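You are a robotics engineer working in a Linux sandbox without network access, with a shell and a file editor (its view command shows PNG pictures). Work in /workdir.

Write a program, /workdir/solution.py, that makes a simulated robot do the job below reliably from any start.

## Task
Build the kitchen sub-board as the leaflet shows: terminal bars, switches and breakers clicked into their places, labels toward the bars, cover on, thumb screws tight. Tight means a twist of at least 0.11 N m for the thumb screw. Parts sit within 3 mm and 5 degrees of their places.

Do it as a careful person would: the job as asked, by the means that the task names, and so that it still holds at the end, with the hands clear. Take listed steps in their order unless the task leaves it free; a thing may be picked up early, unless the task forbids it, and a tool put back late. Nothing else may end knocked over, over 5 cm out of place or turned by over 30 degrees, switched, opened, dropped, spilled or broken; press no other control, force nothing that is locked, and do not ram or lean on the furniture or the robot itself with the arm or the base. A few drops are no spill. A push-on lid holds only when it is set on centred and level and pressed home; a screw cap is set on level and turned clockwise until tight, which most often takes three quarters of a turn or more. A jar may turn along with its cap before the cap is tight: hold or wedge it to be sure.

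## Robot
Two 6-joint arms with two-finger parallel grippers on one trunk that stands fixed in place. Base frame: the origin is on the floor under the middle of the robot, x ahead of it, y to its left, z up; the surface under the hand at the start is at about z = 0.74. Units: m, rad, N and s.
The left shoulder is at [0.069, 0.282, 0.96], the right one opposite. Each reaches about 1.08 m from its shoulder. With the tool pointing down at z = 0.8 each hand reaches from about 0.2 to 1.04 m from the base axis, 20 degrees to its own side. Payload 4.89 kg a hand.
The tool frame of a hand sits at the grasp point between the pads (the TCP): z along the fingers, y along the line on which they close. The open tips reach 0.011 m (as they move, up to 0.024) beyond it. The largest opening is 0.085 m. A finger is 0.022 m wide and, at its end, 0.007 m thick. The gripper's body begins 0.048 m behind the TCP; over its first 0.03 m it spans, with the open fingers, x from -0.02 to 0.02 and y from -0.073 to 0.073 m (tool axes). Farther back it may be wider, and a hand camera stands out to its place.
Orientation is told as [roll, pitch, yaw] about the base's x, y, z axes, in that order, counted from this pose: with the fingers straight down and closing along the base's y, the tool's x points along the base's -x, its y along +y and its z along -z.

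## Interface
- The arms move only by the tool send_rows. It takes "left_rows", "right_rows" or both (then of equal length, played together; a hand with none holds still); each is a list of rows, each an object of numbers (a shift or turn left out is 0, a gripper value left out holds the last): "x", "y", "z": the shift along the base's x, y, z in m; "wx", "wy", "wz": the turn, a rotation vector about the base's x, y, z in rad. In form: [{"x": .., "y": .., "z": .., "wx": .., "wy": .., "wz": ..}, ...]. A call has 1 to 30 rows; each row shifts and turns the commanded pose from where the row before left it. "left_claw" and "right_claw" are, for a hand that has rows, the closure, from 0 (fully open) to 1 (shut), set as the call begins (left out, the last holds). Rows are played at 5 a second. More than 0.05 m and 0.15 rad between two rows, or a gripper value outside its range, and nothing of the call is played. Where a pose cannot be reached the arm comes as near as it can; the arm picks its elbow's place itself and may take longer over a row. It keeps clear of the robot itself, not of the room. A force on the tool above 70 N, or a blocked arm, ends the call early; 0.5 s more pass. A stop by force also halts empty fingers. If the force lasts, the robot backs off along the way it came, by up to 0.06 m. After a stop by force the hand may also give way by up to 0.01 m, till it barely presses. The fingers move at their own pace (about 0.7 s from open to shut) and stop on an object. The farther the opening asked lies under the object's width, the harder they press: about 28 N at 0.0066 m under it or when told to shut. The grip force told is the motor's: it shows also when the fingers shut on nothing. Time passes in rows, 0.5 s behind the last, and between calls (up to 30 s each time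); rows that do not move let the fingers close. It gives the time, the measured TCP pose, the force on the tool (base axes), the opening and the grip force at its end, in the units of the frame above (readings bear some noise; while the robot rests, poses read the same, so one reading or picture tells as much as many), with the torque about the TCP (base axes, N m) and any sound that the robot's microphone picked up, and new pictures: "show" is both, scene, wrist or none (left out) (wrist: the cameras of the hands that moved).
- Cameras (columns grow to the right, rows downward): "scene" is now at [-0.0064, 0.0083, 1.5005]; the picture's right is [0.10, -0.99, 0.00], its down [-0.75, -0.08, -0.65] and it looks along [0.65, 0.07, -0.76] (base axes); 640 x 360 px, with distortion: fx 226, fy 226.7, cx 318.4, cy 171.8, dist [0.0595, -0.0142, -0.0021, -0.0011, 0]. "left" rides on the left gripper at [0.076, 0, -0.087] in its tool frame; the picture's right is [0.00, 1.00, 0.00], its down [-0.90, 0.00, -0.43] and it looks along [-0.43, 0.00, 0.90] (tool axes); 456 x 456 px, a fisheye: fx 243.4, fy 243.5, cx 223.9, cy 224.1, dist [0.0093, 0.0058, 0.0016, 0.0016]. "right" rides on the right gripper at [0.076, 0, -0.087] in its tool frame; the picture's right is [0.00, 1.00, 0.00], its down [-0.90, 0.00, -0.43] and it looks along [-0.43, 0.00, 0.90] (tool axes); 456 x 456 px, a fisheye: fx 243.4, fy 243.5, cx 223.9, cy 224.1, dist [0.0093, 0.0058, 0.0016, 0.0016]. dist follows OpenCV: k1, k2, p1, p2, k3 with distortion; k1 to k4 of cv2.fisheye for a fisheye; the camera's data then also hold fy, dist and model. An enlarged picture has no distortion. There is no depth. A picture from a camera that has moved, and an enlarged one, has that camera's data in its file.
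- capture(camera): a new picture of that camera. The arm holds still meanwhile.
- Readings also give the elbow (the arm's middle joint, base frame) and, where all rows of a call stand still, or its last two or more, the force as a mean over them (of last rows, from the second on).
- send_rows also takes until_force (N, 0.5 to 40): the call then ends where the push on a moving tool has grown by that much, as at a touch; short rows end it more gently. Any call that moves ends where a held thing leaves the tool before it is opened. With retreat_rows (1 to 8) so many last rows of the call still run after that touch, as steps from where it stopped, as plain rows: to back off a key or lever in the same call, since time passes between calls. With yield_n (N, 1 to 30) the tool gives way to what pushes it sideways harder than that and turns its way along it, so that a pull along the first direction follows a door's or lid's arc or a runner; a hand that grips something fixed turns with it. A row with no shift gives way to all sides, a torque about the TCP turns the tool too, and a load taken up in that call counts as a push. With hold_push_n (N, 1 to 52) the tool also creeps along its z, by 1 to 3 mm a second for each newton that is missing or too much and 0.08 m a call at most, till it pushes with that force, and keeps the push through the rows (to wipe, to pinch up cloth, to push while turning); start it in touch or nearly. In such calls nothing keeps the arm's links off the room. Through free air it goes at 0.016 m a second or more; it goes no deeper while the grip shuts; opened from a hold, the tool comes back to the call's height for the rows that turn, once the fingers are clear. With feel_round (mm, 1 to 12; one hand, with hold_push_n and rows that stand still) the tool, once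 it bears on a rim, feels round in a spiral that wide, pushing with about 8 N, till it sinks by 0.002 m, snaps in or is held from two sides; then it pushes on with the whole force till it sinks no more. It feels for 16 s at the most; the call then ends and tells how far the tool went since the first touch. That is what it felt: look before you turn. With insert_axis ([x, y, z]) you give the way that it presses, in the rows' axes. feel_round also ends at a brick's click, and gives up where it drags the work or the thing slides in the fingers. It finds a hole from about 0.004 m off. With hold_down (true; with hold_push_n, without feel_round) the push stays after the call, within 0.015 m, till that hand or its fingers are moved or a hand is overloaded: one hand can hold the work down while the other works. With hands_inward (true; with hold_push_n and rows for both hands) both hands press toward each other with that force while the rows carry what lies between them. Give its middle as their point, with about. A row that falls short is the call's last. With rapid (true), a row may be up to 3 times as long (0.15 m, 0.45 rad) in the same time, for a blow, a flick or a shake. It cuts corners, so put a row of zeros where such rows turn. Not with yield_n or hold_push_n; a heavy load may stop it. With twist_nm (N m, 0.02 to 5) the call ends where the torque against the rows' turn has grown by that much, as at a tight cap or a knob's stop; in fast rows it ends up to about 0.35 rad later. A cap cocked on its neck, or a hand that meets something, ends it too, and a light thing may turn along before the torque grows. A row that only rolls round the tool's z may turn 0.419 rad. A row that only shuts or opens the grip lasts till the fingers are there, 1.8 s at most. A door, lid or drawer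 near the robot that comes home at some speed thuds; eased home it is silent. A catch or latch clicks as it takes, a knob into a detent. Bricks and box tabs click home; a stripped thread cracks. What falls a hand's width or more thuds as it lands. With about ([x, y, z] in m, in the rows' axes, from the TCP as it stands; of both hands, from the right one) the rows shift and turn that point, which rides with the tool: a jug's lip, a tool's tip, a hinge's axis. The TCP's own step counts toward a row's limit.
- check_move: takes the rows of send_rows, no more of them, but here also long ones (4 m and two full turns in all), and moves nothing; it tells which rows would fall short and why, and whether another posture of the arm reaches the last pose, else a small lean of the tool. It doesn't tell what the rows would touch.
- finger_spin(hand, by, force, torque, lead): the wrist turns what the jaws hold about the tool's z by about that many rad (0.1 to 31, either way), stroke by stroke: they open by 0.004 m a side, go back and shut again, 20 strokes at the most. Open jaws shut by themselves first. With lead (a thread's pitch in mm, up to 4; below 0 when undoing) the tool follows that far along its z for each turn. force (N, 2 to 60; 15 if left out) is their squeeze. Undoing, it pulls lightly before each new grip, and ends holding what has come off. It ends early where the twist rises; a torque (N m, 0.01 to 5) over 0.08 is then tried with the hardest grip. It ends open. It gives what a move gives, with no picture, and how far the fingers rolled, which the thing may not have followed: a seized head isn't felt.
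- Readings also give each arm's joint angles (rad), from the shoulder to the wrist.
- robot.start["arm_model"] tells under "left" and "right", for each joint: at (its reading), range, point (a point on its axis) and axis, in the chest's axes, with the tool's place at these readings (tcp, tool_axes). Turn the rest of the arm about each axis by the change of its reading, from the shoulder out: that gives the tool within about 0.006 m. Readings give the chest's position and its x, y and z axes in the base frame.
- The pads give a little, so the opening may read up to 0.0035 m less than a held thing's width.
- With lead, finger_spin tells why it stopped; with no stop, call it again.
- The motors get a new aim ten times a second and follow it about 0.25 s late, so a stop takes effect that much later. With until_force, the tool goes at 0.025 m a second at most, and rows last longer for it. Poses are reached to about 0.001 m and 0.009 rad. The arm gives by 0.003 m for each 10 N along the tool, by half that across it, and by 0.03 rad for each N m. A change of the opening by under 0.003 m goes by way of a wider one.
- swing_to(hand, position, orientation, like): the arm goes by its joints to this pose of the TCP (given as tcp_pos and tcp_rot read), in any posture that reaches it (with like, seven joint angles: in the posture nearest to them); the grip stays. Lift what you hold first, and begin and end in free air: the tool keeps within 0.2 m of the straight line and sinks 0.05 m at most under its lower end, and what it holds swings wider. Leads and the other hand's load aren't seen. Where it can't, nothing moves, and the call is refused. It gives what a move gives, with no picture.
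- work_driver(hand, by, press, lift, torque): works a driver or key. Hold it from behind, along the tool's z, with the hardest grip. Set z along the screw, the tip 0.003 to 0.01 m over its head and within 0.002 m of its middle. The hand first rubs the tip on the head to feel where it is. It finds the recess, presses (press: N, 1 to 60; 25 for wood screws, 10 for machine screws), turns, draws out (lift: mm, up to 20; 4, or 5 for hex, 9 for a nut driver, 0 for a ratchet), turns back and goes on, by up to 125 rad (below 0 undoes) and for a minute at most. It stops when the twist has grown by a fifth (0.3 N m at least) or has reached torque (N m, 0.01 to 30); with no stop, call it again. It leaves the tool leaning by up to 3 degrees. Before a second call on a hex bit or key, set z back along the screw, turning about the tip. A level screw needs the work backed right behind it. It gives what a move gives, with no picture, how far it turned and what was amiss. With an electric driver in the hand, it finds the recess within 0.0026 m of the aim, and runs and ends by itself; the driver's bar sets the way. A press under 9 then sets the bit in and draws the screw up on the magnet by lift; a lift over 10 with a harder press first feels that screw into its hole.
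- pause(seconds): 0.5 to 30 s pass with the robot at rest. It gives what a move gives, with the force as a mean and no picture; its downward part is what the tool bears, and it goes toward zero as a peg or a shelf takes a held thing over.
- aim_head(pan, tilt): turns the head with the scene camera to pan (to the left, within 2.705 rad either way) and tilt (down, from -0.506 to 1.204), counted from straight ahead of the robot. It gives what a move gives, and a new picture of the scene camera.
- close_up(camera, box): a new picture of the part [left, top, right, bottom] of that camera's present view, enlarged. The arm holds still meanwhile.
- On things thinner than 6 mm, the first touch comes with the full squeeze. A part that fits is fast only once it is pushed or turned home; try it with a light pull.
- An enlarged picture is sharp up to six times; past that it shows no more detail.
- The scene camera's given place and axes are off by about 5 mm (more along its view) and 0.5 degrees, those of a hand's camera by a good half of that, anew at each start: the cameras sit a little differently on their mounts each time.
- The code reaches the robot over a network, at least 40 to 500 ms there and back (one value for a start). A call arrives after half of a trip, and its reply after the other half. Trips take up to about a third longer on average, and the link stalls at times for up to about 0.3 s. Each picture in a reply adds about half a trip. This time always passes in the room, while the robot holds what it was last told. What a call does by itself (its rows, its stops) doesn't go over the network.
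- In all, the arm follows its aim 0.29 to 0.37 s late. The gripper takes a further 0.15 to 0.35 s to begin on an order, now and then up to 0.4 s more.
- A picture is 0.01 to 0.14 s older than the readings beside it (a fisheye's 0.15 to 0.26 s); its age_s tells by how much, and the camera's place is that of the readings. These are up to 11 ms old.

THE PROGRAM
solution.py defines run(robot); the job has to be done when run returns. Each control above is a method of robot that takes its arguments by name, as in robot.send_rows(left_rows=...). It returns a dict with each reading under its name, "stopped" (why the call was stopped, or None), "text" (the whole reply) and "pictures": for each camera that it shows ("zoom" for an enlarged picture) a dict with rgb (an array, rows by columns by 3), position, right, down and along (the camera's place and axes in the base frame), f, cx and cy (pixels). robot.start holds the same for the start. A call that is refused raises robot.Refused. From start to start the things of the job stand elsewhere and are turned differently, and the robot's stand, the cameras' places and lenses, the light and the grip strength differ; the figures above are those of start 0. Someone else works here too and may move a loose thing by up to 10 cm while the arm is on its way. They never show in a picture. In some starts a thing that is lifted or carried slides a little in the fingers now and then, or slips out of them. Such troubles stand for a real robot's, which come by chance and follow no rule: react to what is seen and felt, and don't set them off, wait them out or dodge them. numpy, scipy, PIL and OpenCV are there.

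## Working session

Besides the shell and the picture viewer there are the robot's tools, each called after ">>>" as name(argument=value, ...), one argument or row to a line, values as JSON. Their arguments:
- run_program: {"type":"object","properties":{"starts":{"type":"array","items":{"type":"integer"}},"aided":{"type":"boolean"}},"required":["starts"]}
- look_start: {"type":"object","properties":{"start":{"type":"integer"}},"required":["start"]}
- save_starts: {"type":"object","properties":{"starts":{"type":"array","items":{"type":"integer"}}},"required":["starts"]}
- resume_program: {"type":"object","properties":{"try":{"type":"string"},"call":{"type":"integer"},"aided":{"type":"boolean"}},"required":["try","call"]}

Start 0 reads:
t: 0.0
left_tcp_pos: [0.5929, 0.3211, 1.0602]
left_tcp_rot: [0.0, 0.0, 0.0]
left_force: [0.3, 0.9, 0.8]
left_wrist_torque: [0.02, 0.02, 0.0]
left_opening: 0.0851
left_gripper_force: 0.1
left_joint angles: [-0.066, 0.098, 0.0, 1.681, 1.778, 1.571, -0.066]
left_elbow: [0.1004, 0.4153, 1.3823]
right_tcp_pos: [0.6195, -0.2331, 1.0873]
right_tcp_rot: [0.0, 0.0, 0.0]
right_force: [-0.3, 0.1, 0.1]
right_wrist_torque: [0.0, 0.0, 0.02]
right_opening: 0.0851
right_gripper_force: 0.0
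right_joint angles: [0.093, 0.202, 0.0, 1.489, 1.691, 1.571, 0.094]
right_elbow: [0.1423, -0.4045, 1.3771]
chest position: [-0.0, -0.0001, 0.9601]
chest axes: [[1.0, -0.0002, 0.0], [0.0002, 1.0, 0.0], [0.0, 0.0, 1.0]]
head pan, tilt: [0.105, 0.86]
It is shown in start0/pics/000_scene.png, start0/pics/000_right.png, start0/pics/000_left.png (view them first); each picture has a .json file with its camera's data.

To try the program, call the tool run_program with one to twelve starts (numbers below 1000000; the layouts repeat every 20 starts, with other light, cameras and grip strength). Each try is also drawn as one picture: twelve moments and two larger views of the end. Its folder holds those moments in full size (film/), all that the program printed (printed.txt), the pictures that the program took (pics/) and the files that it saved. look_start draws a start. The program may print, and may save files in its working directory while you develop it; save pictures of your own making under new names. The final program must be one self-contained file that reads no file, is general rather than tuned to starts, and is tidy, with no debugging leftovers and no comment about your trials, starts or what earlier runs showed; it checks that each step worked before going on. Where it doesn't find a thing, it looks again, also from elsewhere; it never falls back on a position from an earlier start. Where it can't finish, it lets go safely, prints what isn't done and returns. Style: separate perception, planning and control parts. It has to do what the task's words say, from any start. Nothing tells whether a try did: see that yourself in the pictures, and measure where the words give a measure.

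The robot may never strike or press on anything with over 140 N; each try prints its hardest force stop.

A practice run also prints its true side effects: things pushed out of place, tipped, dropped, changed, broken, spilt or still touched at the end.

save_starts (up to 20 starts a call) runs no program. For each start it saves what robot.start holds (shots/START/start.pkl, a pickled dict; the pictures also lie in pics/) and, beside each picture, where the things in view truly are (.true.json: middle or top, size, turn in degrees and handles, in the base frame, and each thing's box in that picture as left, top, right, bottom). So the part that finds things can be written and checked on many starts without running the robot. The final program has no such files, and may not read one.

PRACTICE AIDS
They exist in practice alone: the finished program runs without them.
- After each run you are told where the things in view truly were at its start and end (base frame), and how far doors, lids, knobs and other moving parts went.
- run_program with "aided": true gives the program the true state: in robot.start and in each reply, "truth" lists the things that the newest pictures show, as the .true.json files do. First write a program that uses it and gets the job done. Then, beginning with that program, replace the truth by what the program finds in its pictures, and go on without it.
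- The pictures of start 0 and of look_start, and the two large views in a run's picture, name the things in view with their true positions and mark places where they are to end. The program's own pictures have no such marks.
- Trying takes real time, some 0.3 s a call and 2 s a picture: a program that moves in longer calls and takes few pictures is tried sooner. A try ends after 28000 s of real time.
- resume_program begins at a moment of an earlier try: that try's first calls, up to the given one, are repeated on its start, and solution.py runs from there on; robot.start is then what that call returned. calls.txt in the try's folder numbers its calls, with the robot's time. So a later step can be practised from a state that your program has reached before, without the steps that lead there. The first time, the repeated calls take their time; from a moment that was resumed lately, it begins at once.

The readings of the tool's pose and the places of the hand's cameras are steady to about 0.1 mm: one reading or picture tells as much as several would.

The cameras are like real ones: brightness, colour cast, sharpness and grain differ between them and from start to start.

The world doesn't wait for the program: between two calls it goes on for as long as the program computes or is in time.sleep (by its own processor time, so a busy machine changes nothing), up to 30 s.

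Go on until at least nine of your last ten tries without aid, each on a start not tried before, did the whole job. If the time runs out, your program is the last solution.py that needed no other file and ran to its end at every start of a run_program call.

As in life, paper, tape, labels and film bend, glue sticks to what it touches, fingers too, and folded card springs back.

```bash
cd /workdir; ls -laR . | head -50; nproc; free -g; python3 -c "import cv2, scipy, numpy; print(cv2.__version__, scipy.__version__, numpy.__version__)"; cat start0/pics/*.json
```

```text
.:
total 16
drwxr-xr-x  4 agent agent 4096 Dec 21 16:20 .
drwxr-xr-x 22 root  root  4096 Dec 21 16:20 ..
drwxr-xr-x  2 agent agent 4096 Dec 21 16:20 pics
drwxr-xr-x  3 agent agent 4096 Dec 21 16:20 start0

./pics:
total 8
drwxr-xr-x 2 agent agent 4096 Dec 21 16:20 .
drwxr-xr-x 4 agent agent 4096 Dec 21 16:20 ..

./start0:
total 12
drwxr-xr-x 3 agent agent 4096 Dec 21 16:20 .
drwxr-xr-x 4 agent agent 4096 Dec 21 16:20 ..
drwxr-xr-x 2 agent agent 4096 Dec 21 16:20 pics

./start0/pics:
total 904
drwxr-xr-x 2 agent agent   4096 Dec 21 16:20 .
drwxr-xr-x 3 agent agent   4096 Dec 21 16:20 ..
-rw-r--r-- 1 agent agent    270 Jan  1  1970 000_left.json
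-rw-r--r-- 1 agent agent 276893 Jan  1  1970 000_left.png
-rw-r--r-- 1 agent agent    270 Jan  1  1970 000_right.json
-rw-r--r-- 1 agent agent 291210 Jan  1  1970 000_right.png
-rw-r--r-- 1 agent agent    279 Jan  1  1970 000_scene.json
-rw-r--r-- 1 agent agent 329954 Jan  1  1970 000_scene.png
2
               total        used        free      shared  buff/cache   available
Mem:               3           0           3           0           0           3
Swap:              0           0           0
4.12.0 1.16.1 2.3.5
{"position": [0.5171, 0.3217, 1.1469], "right": [-0.0031, 1.0, 0.0007], "down": [0.9031, 0.0024, 0.4295], "along": [0.4296, 0.0019, -0.9031], "f": 243.4, "cx": 223.9, "cy": 224.1, "fy": 243.5, "dist": [0.0093, 0.0058, 0.0016, 0.0016], "model": "fisheye", "age_s": 0.162}{"position": [0.543, -0.2327, 1.1729], "right": [-0.0028, 1.0, 0.0013], "down": [0.9032, 0.0021, 0.4293], "along": [0.4293, 0.0024, -0.9032], "f": 243.4, "cx": 223.9, "cy": 224.1, "fy": 243.5, "dist": [0.0093, 0.0058, 0.0016, 0.0016], "model": "fisheye", "age_s": 0.194}{"position": [-0.0064, 0.0083, 1.5005], "right": [0.1041, -0.9946, 0.0], "down": [-0.7538, -0.0789, -0.6524], "along": [0.6488, 0.0679, -0.7579], "f": 226.0, "cx": 318.4, "cy": 171.8, "fy": 226.7, "dist": [0.0595, -0.0142, -0.0021, -0.0011, 0], "model": "radial", "age_s": 0.048}
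```

View /workdir/start0/pics/000_scene.png

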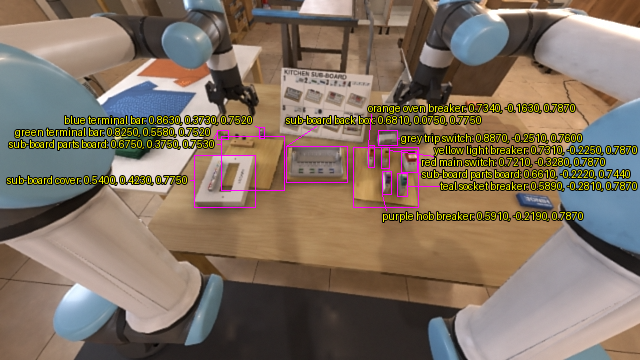

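View /workdir/start0/pics/000_right.png

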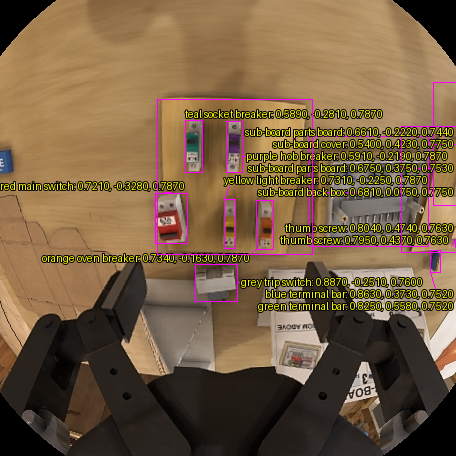

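View /workdir/start0/pics/000_left.png

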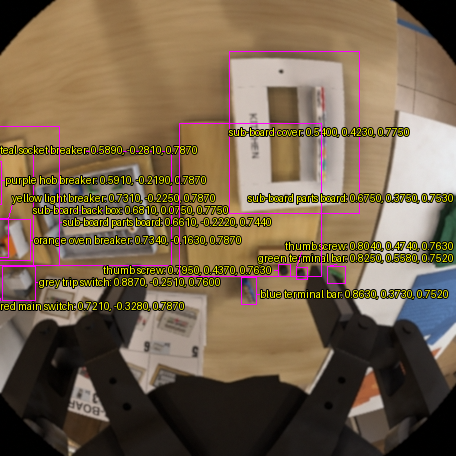

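>>> save_starts(
  starts=[0,1,2,3,4,5,6,7,8,9,10,11,12,13,14,15,16,17,18,19],
)

```text
shots/0: start.pkl, pics/000_scene.true.json, pics/000_right.true.json, pics/000_left.true.json
shots/1: start.pkl, pics/000_scene.true.json, pics/000_right.true.json, pics/000_left.true.json
shots/2: start.pkl, pics/000_scene.true.json, pics/000_right.true.json, pics/000_left.true.json
shots/3: start.pkl, pics/000_scene.true.json, pics/000_right.true.json, pics/000_left.true.json
shots/4: start.pkl, pics/000_scene.true.json, pics/000_right.true.json, pics/000_left.true.json
shots/5: start.pkl, pics/000_scene.true.json, pics/000_right.true.json, pics/000_left.true.json
shots/6: start.pkl, pics/000_scene.true.json, pics/000_right.true.json, pics/000_left.true.json
shots/7: start.pkl, pics/000_scene.true.json, pics/000_right.true.json, pics/000_left.true.json
shots/8: start.pkl, pics/000_scene.true.json, pics/000_right.true.json, pics/000_left.true.json
shots/9: start.pkl, pics/000_scene.true.json, pics/000_right.true.json, pics/000_left.true.json
shots/10: start.pkl, pics/000_scene.true.json, pics/000_right.true.json, pics/000_left.true.json
shots/11: start.pkl, pics/000_scene.true.json, pics/000_right.true.json, pics/000_left.true.json
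shots/12: start.pkl, pics/000_scene.true.json, pics/000_right.true.json, pics/000_left.true.json
shots/13: start.pkl, pics/000_scene.true.json, pics/000_right.true.json, pics/000_left.true.json
shots/14: start.pkl, pics/000_scene.true.json, pics/000_right.true.json, pics/000_left.true.json
shots/15: start.pkl, pics/000_scene.true.json, pics/000_right.true.json, pics/000_left.true.json
shots/16: start.pkl, pics/000_scene.true.json, pics/000_right.true.json, pics/000_left.true.json
shots/17: start.pkl, pics/000_scene.true.json, pics/000_right.true.json, pics/000_left.true.json
shots/18: start.pkl, pics/000_scene.true.json, pics/000_right.true.json, pics/000_left.true.json
shots/19: start.pkl, pics/000_scene.true.json, pics/000_right.true.json, pics/000_left.true.json
```

```bash
cd /workdir; ls -R shots/0; cat shots/0/pics/000_scene.true.json; python3 -c "
import pickle
d=pickle.load(open('shots/0/start.pkl','rb'))
for k,v in d.items():
    if k=='pictures':
        for c,p in v.items(): print(c,{a:(b if a!='rgb' else b.shape) for a,b in p.items()})
    else: print(k,repr(v))
"
```

```text
shots/0:
pics
start.pkl

shots/0/pics:
000_left.json
000_left.png
000_left.true.json
000_right.json
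000_right.png
000_right.true.json
000_scene.json
000_scene.png
000_scene.true.json
{"time_s": 0.0, "things": [{"name": "sub-board back box", "centre": [0.681, 0.075, 0.775], "size": [0.26, 0.19, 0.071], "yaw": 96.0, "tilt": 0, "foot_top_z": [0.74, 0.811], "box": [286, 146, 347, 182]}, {"name": "sub-board cover", "centre": [0.54, 0.423, 0.775], "size": [0.232, 0.172, 0.055], "yaw": 5.0, "tilt": 3, "foot_top_z": [0.74, 0.809], "box": [194, 155, 255, 207]}, {"name": "red main switch", "centre": [0.721, -0.328, 0.787], "size": [0.036, 0.082, 0.076], "yaw": 98.0, "tilt": 0, "foot_top_z": [0.749, 0.825], "box": [401, 150, 417, 172]}, {"name": "grey trip switch", "centre": [0.887, -0.251, 0.76], "size": [0.036, 0.082, 0.076], "yaw": 98.0, "tilt": 90, "foot_top_z": [0.74, 0.78], "box": [378, 130, 397, 145]}, {"name": "purple hob breaker", "centre": [0.591, -0.219, 0.787], "size": [0.018, 0.082, 0.076], "yaw": -92.0, "tilt": 0, "foot_top_z": [0.749, 0.825], "box": [382, 171, 391, 194]}, {"name": "orange oven breaker", "centre": [0.734, -0.163, 0.787], "size": [0.018, 0.082, 0.076], "yaw": -92.0, "tilt": 0, "foot_top_z": [0.749, 0.825], "box": [368, 145, 374, 167]}, {"name": "teal socket breaker", "centre": [0.589, -0.281, 0.787], "size": [0.018, 0.082, 0.076], "yaw": -92.0, "tilt": 0, "foot_top_z": [0.749, 0.825], "box": [397, 173, 407, 196]}, {"name": "yellow light breaker", "centre": [0.731, -0.225, 0.787], "size": [0.018, 0.082, 0.076], "yaw": -92.0, "tilt": 0, "foot_top_z": [0.749, 0.825], "box": [381, 147, 389, 168]}, {"name": "blue terminal bar", "centre": [0.863, 0.373, 0.752], "size": [0.06, 0.014, 0.025], "yaw": 20.0, "tilt": 0, "foot_top_z": [0.74, 0.765], "box": [259, 127, 264, 138]}, {"name": "green terminal bar", "centre": [0.825, 0.558, 0.752], "size": [0.06, 0.014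, 0.025], "yaw": 63.0, "tilt": 0, "foot_top_z": [0.74, 0.765], "box": [217, 130, 228, 139]}, {"name": "thumb screw", "centre": [0.804, 0.474, 0.763], "size": [0.019, 0.019, 0.028], "yaw": -64.0, "tilt": 0, "foot_top_z": [0.749, 0.777]}, {"name": "thumb screw", "centre": [0.795, 0.437, 0.763], "size": [0.019, 0.019, 0.028], "yaw": -86.0, "tilt": 0, "foot_top_z": [0.749, 0.777]}, {"name": "sub-board parts board", "centre": [0.675, 0.375, 0.753], "size": [0.25, 0.3, 0.027], "yaw": -90.0, "tilt": 0, "foot_top_z": [0.74, 0.767], "box": [221, 136, 284, 190]}, {"name": "sub-board parts board", "centre": [0.661, -0.222, 0.744], "size": [0.25, 0.3, 0.009], "yaw": -92.0, "tilt": 0, "foot_top_z": [0.74, 0.749], "box": [353, 147, 418, 207]}]}stopped None
text 't: 0.0\nleft_tcp_pos: [0.5929, 0.3211, 1.0602]\nleft_tcp_rot: [0.0, 0.0, 0.0]\nleft_force: [0.3, 0.9, 0.8]\nleft_wrist_torque: [0.02, 0.02, 0.0]\nleft_opening: 0.0851\nleft_gripper_force: 0.1\nleft_joint angles: [-0.066, 0.098, 0.0, 1.681, 1.778, 1.571, -0.066]\nleft_elbow: [0.1004, 0.4153, 1.3823]\nright_tcp_pos: [0.6195, -0.2331, 1.0873]\nright_tcp_rot: [0.0, 0.0, 0.0]\nright_force: [-0.3, 0.1, 0.1]\nright_wrist_torque: [0.0, 0.0, 0.02]\nright_opening: 0.0851\nright_gripper_force: 0.0\nright_joint angles: [0.093, 0.202, 0.0, 1.489, 1.691, 1.571, 0.094]\nright_elbow: [0.1423, -0.4045, 1.3771]\nchest position: [-0.0, -0.0001, 0.9601]\nchest axes: [[1.0, -0.0002, 0.0], [0.0002, 1.0, 0.0], [0.0, 0.0, 1.0]]\nhead pan, tilt: [0.105, 0.86]'
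t 0.0
left_tcp_pos [0.5929, 0.3211, 1.0602]
left_tcp_rot [0.0, 0.0, 0.0]
left_force [0.3, 0.9, 0.8]
left_wrist_torque [0.02, 0.02, 0.0]
left_opening 0.0851
left_gripper_force 0.1
left_joint angles [-0.066, 0.098, 0.0, 1.681, 1.778, 1.571, -0.066]
left_elbow [0.1004, 0.4153, 1.3823]
right_tcp_pos [0.6195, -0.2331, 1.0873]
right_tcp_rot [0.0, 0.0, 0.0]
right_force [-0.3, 0.1, 0.1]
right_wrist_torque [0.0, 0.0, 0.02]
right_opening 0.0851
right_gripper_force 0.0
right_joint angles [0.093, 0.202, 0.0, 1.489, 1.691, 1.571, 0.094]
right_elbow [0.1423, -0.4045, 1.3771]
chest position [-0.0, -0.0001, 0.9601]
chest axes [[1.0, -0.0002, 0.0], [0.0002, 1.0, 0.0], [0.0, 0.0, 1.0]]
head pan, tilt [0.105, 0.86]
scene {'position': array([-0.0064,  0.0083,  1.5005]), 'right': array([ 0.1041, -0.9946,  0.    ]), 'down': array([-0.7538, -0.0789, -0.6524]), 'along': array([ 0.6488,  0.0679, -0.7579]), 'f': 226.0, 'cx': 318.4, 'cy': 171.8, 'fy': 226.7, 'dist': array([ 0.0595, -0.0142, -0.0021, -0.0011,  0.    ]), 'model': 'radial', 'age_s': 0.048, 'rgb': (360, 640, 3)}
right {'position': array([ 0.543 , -0.2327,  1.1729]), 'right': array([-0.0028,  1.    ,  0.0013]), 'down': array([0.9032, 0.0021, 0.4293]), 'along': array([ 0.4293,  0.0024, -0.9032]), 'f': 243.4, 'cx': 223.9, 'cy': 224.1, 'fy': 243.5, 'dist': array([0.0093, 0.0058, 0.0016, 0.0016]), 'model': 'fisheye', 'age_s': 0.194, 'rgb': (456, 456, 3)}
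left {'position': array([0.5171, 0.3217, 1.1469]), 'right': array([-3.1e-03,  1.0e+00,  7.0e-04]), 'down': array([0.9031, 0.0024, 0.4295]), 'along': array([ 0.4296,  0.0019, -0.9031]), 'f': 243.4, 'cx': 223.9, 'cy': 224.1, 'fy': 243.5, 'dist': array([0.0093, 0.0058, 0.0016, 0.0016]), 'model': 'fisheye', 'age_s': 0.162, 'rgb': (456, 456, 3)}
arm_model {'left': {'at': [-0.06685, 0.09756, 0.0, 1.68058, 1.77849, 1.57045, -0.06685], 'range': [[-2.96706, 2.96706], [-1.65806, 1.95477], [0.0, 0.0], [0.03491, 2.86234], [-1.15192, 4.76475], [-2.96706, 2.96706], [-3.05433, 3.05433]], 'point': [[0.06, 0.42, 0.0], [0.0692, 0.2823, 0.0], [0.0692, 0.2823, 0.0], [0.1018, 0.4158, 0.423], [0.4845, 0.4414, 0.3423], [0.493, 0.3147, 0.3423], [0.5928, 0.3213, 0.2423]], 'axis': [[0.0, 0.0, -1.0], [-0.0668, 0.9978, 0.0], [0.0, 0.0, 0.0], [-0.0668, 0.9978, 0.0], [0.0668, -0.9978, 0.0], [0.9978, 0.0668, 0.0003], [-0.0003, 0.0003, 1.0]], 'slides': [False, False, False, False, False, False, False], 'tcp': [0.5929, 0.3213, 0.1002], 'tool_axes': [[-1.0, 0.0, -0.0003], [0.0, 1.0, -0.0003], [0.0003, -0.0003, -1.0]]}, 'right': {'at': [0.0932, 0.20228, 0.0, 1.48877, 1.69105, 1.5708, 0.09338], 'range': [[-2.96706, 2.96706], [-1.65806, 1.95477], [0.0, 0.0], [0.03491, 2.86234], [-1.15192, 4.76475], [-2.96706, 2.96706], [-3.05433, 3.05433]], 'point': [[0.06, -0.42, 0.0], [0.0472, -0.2826, 0.0], [0.0472, -0.2826, 0.0], [0.1444, -0.4051, 0.4163], [0.5319, -0.3689, 0.3693], [0.52, -0.2424, 0.3693], [0.6196, -0.2331, 0.2693]], 'axis': [[0.0, 0.0, 1.0], [-0.0931, 0.9957, 0.0], [0.0, 0.0, 0.0], [-0.0931, 0.9957, 0.0], [0.0931, -0.9957, 0.0], [-0.9957, -0.0931, 0.0], [0.0, 0.0, -1.0]], 'slides': [False, False, False, False, False, False, False], 'tcp': [0.6196, -0.2331, 0.1273], 'tool_axes': [[-1.0, 0.0002, 0.0], [0.0002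, 1.0, 0.0], [0.0, 0.0, -1.0]]}}
```

```bash
cd /workdir; mkdir -p tools view; cat > tools/tab.py <<'E'
import json,pickle
for s in range(20):
    th={}
    for c in ['scene','left','right']:
        for t in json.load(open(f'shots/{s}/pics/000_{c}.true.json'))['things']:
            th[(t['name'],tuple(t['centre']))]=t
    d=pickle.load(open(f'shots/{s}/start.pkl','rb'))
    print('==',s,d['left_tcp_pos'],d['right_tcp_pos'],d['head pan, tilt'],d['chest position'])
    for t in th.values():
        print('  %-26s'%t['name'],t['centre'],t['size'],t['yaw'],t['tilt'],t['foot_top_z'],{k:v for k,v in t.items() if k not in('name','centre','size','yaw','tilt','foot_top_z','box')} or '')
E
python3 tools/tab.py > tab.txt; head -150 tab.txt
```

```text
== 0 [0.5929, 0.3211, 1.0602] [0.6195, -0.2331, 1.0873] [0.105, 0.86] [-0.0, -0.0001, 0.9601]
  sub-board back box         [0.681, 0.075, 0.775] [0.26, 0.19, 0.071] 96.0 0 [0.74, 0.811] 
  sub-board cover            [0.54, 0.423, 0.775] [0.232, 0.172, 0.055] 5.0 3 [0.74, 0.809] 
  red main switch            [0.721, -0.328, 0.787] [0.036, 0.082, 0.076] 98.0 0 [0.749, 0.825] 
  grey trip switch           [0.887, -0.251, 0.76] [0.036, 0.082, 0.076] 98.0 90 [0.74, 0.78] 
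  purple hob breaker         [0.591, -0.219, 0.787] [0.018, 0.082, 0.076] -92.0 0 [0.749, 0.825] 
  orange oven breaker        [0.734, -0.163, 0.787] [0.018, 0.082, 0.076] -92.0 0 [0.749, 0.825] 
  teal socket breaker        [0.589, -0.281, 0.787] [0.018, 0.082, 0.076] -92.0 0 [0.749, 0.825] 
  yellow light breaker       [0.731, -0.225, 0.787] [0.018, 0.082, 0.076] -92.0 0 [0.749, 0.825] 
  blue terminal bar          [0.863, 0.373, 0.752] [0.06, 0.014, 0.025] 20.0 0 [0.74, 0.765] 
  green terminal bar         [0.825, 0.558, 0.752] [0.06, 0.014, 0.025] 63.0 0 [0.74, 0.765] 
  thumb screw                [0.804, 0.474, 0.763] [0.019, 0.019, 0.028] -64.0 0 [0.749, 0.777] 
  thumb screw                [0.795, 0.437, 0.763] [0.019, 0.019, 0.028] -86.0 0 [0.749, 0.777] 
  sub-board parts board      [0.675, 0.375, 0.753] [0.25, 0.3, 0.027] -90.0 0 [0.74, 0.767] 
  sub-board parts board      [0.661, -0.222, 0.744] [0.25, 0.3, 0.009] -92.0 0 [0.74, 0.749] 
== 1 [0.6416, 0.3082, 0.9959] [0.5235, -0.2, 1.0649] [0.086, 0.874] [0.0001, 0.0001, 0.96]
  sub-board back box         [0.609, 0.065, 0.775] [0.26, 0.19, 0.071] 26.0 0 [0.74, 0.811] 
  sub-board cover            [0.546, 0.36, 0.776] [0.232, 0.172, 0.055] 97.0 5 [0.74, 0.813] 
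  red main switch            [0.686, -0.41, 0.778] [0.036, 0.082, 0.076] 122.0 0 [0.74, 0.816] 
  grey trip switch           [0.77, -0.419, 0.758] [0.036, 0.082, 0.076] -101.0 90 [0.74, 0.775] 
  purple hob breaker         [0.605, -0.235, 0.787] [0.018, 0.082, 0.076] -90.0 0 [0.749, 0.825] 
  orange oven breaker        [0.745, -0.173, 0.787] [0.018, 0.082, 0.076] -90.0 0 [0.749, 0.825] 
  teal socket breaker        [0.605, -0.297, 0.787] [0.018, 0.082, 0.076] -90.0 0 [0.749, 0.825] 
  yellow light breaker       [0.745, -0.235, 0.787] [0.018, 0.082, 0.076] -90.0 0 [0.749, 0.825] 
  blue terminal bar          [0.932, 0.499, 0.752] [0.06, 0.014, 0.025] -31.0 0 [0.74, 0.765] 
  green terminal bar         [0.681, 0.548, 0.752] [0.06, 0.014, 0.025] 125.0 0 [0.74, 0.765] 
  thumb screw                [0.874, 0.421, 0.754] [0.019, 0.019, 0.028] -20.0 0 [0.74, 0.768] 
  thumb screw                [0.735, 0.324, 0.763] [0.019, 0.019, 0.028] 46.0 0 [0.749, 0.777] 
  sub-board parts board      [0.675, 0.375, 0.753] [0.25, 0.3, 0.027] -90.0 0 [0.74, 0.767] 
  sub-board parts board      [0.675, -0.235, 0.744] [0.25, 0.3, 0.009] -90.0 0 [0.74, 0.749] 
  sub-board leaflet          [0.97, 0.079, 0.873] [0.42, 0.193, 0.265] -87.0 0 [0.74, 1.005] 
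== 2 [0.5925, 0.2824, 1.0692] [0.602, -0.1798, 1.0162] [0.119, 0.922] [0.0, -0.0002, 0.96]
  sub-board back box         [0.528, 0.126, 0.775] [0.26, 0.19, 0.071] -164.0 0 [0.74, 0.811] 
  sub-board cover            [0.567, 0.425, 0.776] [0.232, 0.172, 0.055] -90.0 0 [0.749, 0.804] 
  red main switch            [0.602, -0.35, 0.783] [0.036, 0.082, 0.076] 133.0 9 [0.739, 0.827] 
  grey trip switch           [0.396, -0.226, 0.758] [0.036, 0.082, 0.076] 22.0 90 [0.74, 0.775] 
  purple hob breaker         [0.539, -0.199, 0.787] [0.018, 0.082, 0.076] -90.0 0 [0.749, 0.825] 
  orange oven breaker        [0.68, -0.138, 0.787] [0.018, 0.082, 0.076] -90.0 0 [0.749, 0.825] 
  teal socket breaker        [0.539, -0.261, 0.787] [0.018, 0.082, 0.076] -90.0 0 [0.749, 0.825] 
  yellow light breaker       [0.679, -0.2, 0.787] [0.018, 0.082, 0.076] -90.0 0 [0.749, 0.825] 
  blue terminal bar          [0.852, 0.375, 0.752] [0.06, 0.014, 0.025] -84.0 0 [0.74, 0.765] 
  green terminal bar         [0.387, 0.304, 0.752] [0.06, 0.014, 0.025] -110.0 0 [0.74, 0.765] 
  thumb screw                [0.74, 0.358, 0.763] [0.019, 0.019, 0.028] 41.0 0 [0.749, 0.777] 
  thumb screw                [0.682, 0.391, 0.763] [0.019, 0.019, 0.028] -13.0 0 [0.749, 0.777] 
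  sub-board parts board      [0.609, -0.199, 0.744] [0.25, 0.3, 0.009] -90.0 0 [0.74, 0.749] 
  sub-board parts board      [0.625, 0.425, 0.753] [0.25, 0.3, 0.027] -90.0 0 [0.74, 0.767] 
== 3 [0.5565, 0.0673, 1.0339] [0.5417, -0.4109, 1.0537] [-0.115, 0.881] [0.0002, 0.0001, 0.96]
  sub-board back box         [0.627, -0.033, 0.775] [0.26, 0.19, 0.071] -110.0 0 [0.74, 0.811] 
  sub-board cover            [0.592, 0.28, 0.776] [0.232, 0.172, 0.055] 104.0 0 [0.749, 0.804] 
  red main switch            [0.721, -0.443, 0.787] [0.036, 0.082, 0.076] 157.0 0 [0.749, 0.825] 
  grey trip switch           [0.533, -0.464, 0.787] [0.036, 0.082, 0.076] 75.0 0 [0.749, 0.825] 
  purple hob breaker         [0.585, -0.36, 0.787] [0.018, 0.082, 0.076] -85.0 0 [0.749, 0.825] 
  orange oven breaker        [0.719, -0.286, 0.787] [0.018, 0.082, 0.076] -85.0 0 [0.749, 0.825] 
  teal socket breaker        [0.591, -0.422, 0.787] [0.018, 0.082, 0.076] -85.0 0 [0.749, 0.825] 
  yellow light breaker       [0.725, -0.348, 0.787] [0.018, 0.082, 0.076] -85.0 0 [0.749, 0.825] 
  blue terminal bar          [0.812, 0.206, 0.761] [0.06, 0.014, 0.025] 3.0 0 [0.749, 0.774] 
  green terminal bar         [0.844, 0.282, 0.758] [0.06, 0.014, 0.025] -136.0 13 [0.74, 0.776] 
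  thumb screw                [0.753, 0.441, 0.754] [0.019, 0.019, 0.028] -177.0 0 [0.74, 0.768] 
  thumb screw                [0.872, 0.207, 0.754] [0.019, 0.019, 0.028] 102.0 0 [0.74, 0.768] 
  sub-board parts board      [0.655, -0.354, 0.744] [0.25, 0.3, 0.009] -85.0 0 [0.74, 0.749] 
  sub-board parts board      [0.675, 0.275, 0.753] [0.25, 0.3, 0.027] -90.0 0 [0.74, 0.767] 
== 4 [0.6776, 0.3161, 1.0559] [0.6046, -0.2835, 1.0118] [0.19, 0.887] [-0.0001, -0.0001, 0.9599]
  sub-board back box         [0.552, 0.06, 0.775] [0.26, 0.19, 0.071] 12.0 0 [0.74, 0.811] 
  sub-board cover            [0.493, 0.388, 0.776] [0.232, 0.172, 0.055] -112.0 0 [0.749, 0.804] 
  red main switch            [0.818, -0.167, 0.778] [0.036, 0.082, 0.076] -24.0 0 [0.74, 0.816] 
  grey trip switch           [0.514, -0.176, 0.787] [0.036, 0.082, 0.076] 137.0 0 [0.749, 0.825] 
  purple hob breaker         [0.547, -0.249, 0.787] [0.018, 0.082, 0.076] -89.0 0 [0.749, 0.825] 
  orange oven breaker        [0.686, -0.185, 0.787] [0.018, 0.082, 0.076] -89.0 0 [0.749, 0.825] 
  teal socket breaker        [0.548, -0.311, 0.787] [0.018, 0.082, 0.076] -89.0 0 [0.749, 0.825] 
  yellow light breaker       [0.687, -0.247, 0.787] [0.018, 0.082, 0.076] -89.0 0 [0.749, 0.825] 
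  blue terminal bar          [0.84, 0.384, 0.752] [0.06, 0.014, 0.025] 25.0 0 [0.74, 0.765] 
  green terminal bar         [0.748, 0.348, 0.761] [0.06, 0.014, 0.025] -168.0 0 [0.749, 0.774] 
  thumb screw                [0.717, 0.197, 0.749] [0.019, 0.019, 0.028] -2.0 90 [0.738, 0.761] 
  thumb screw                [0.808, 0.497, 0.754] [0.019, 0.019, 0.028] 6.0 0 [0.74, 0.768] 
  sub-board parts board      [0.617, -0.248, 0.744] [0.25, 0.3, 0.009] -89.0 0 [0.74, 0.749] 
  sub-board parts board      [0.625, 0.375, 0.753] [0.25, 0.3, 0.027] -90.0 0 [0.74, 0.767] 
  sub-board leaflet          [0.906, 0.12, 0.873] [0.42, 0.193, 0.265] -93.0 0 [0.74, 1.005] Traceback (most recent call last):
  File "/workdir/tools/tab.py", line 10, in <module>
    print('  %-26s'%t['name'],t['centre'],t['size'],t['yaw'],t['tilt'],t['foot_top_z'],{k:v for k,v in t.items() if k not in('name','centre','size','yaw','tilt','foot_top_z','box')} or '')
                                          ~^^^^^^^^
KeyError: 'size'
```

```bash
cd /workdir; cat > tools/mont.py <<'E'
import pickle,cv2,numpy as np
ims=[]
for s in range(20):
    d=pickle.load(open(f'shots/{s}/start.pkl','rb'))
    im=d['pictures']['scene']['rgb'][50:250,150:490]
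    im=cv2.resize(im,None,fx=1.5,fy=1.5,interpolation=cv2.INTER_CUBIC)
    cv2.putText(im,str(s),(5,20),0,0.7,(255,255,0),2)
    ims.append(im)
for k in range(2):
    a=ims[k*10:k*10+10]+[ims[0]*0]*2
    m=np.vstack([np.hstack(a[i*3:i*3+3]) for i in range(4)])
    cv2.imwrite(f'view/m{k}.png',m[:,:,::-1])
E
python3 tools/mont.py
```

```text
(no output)
```

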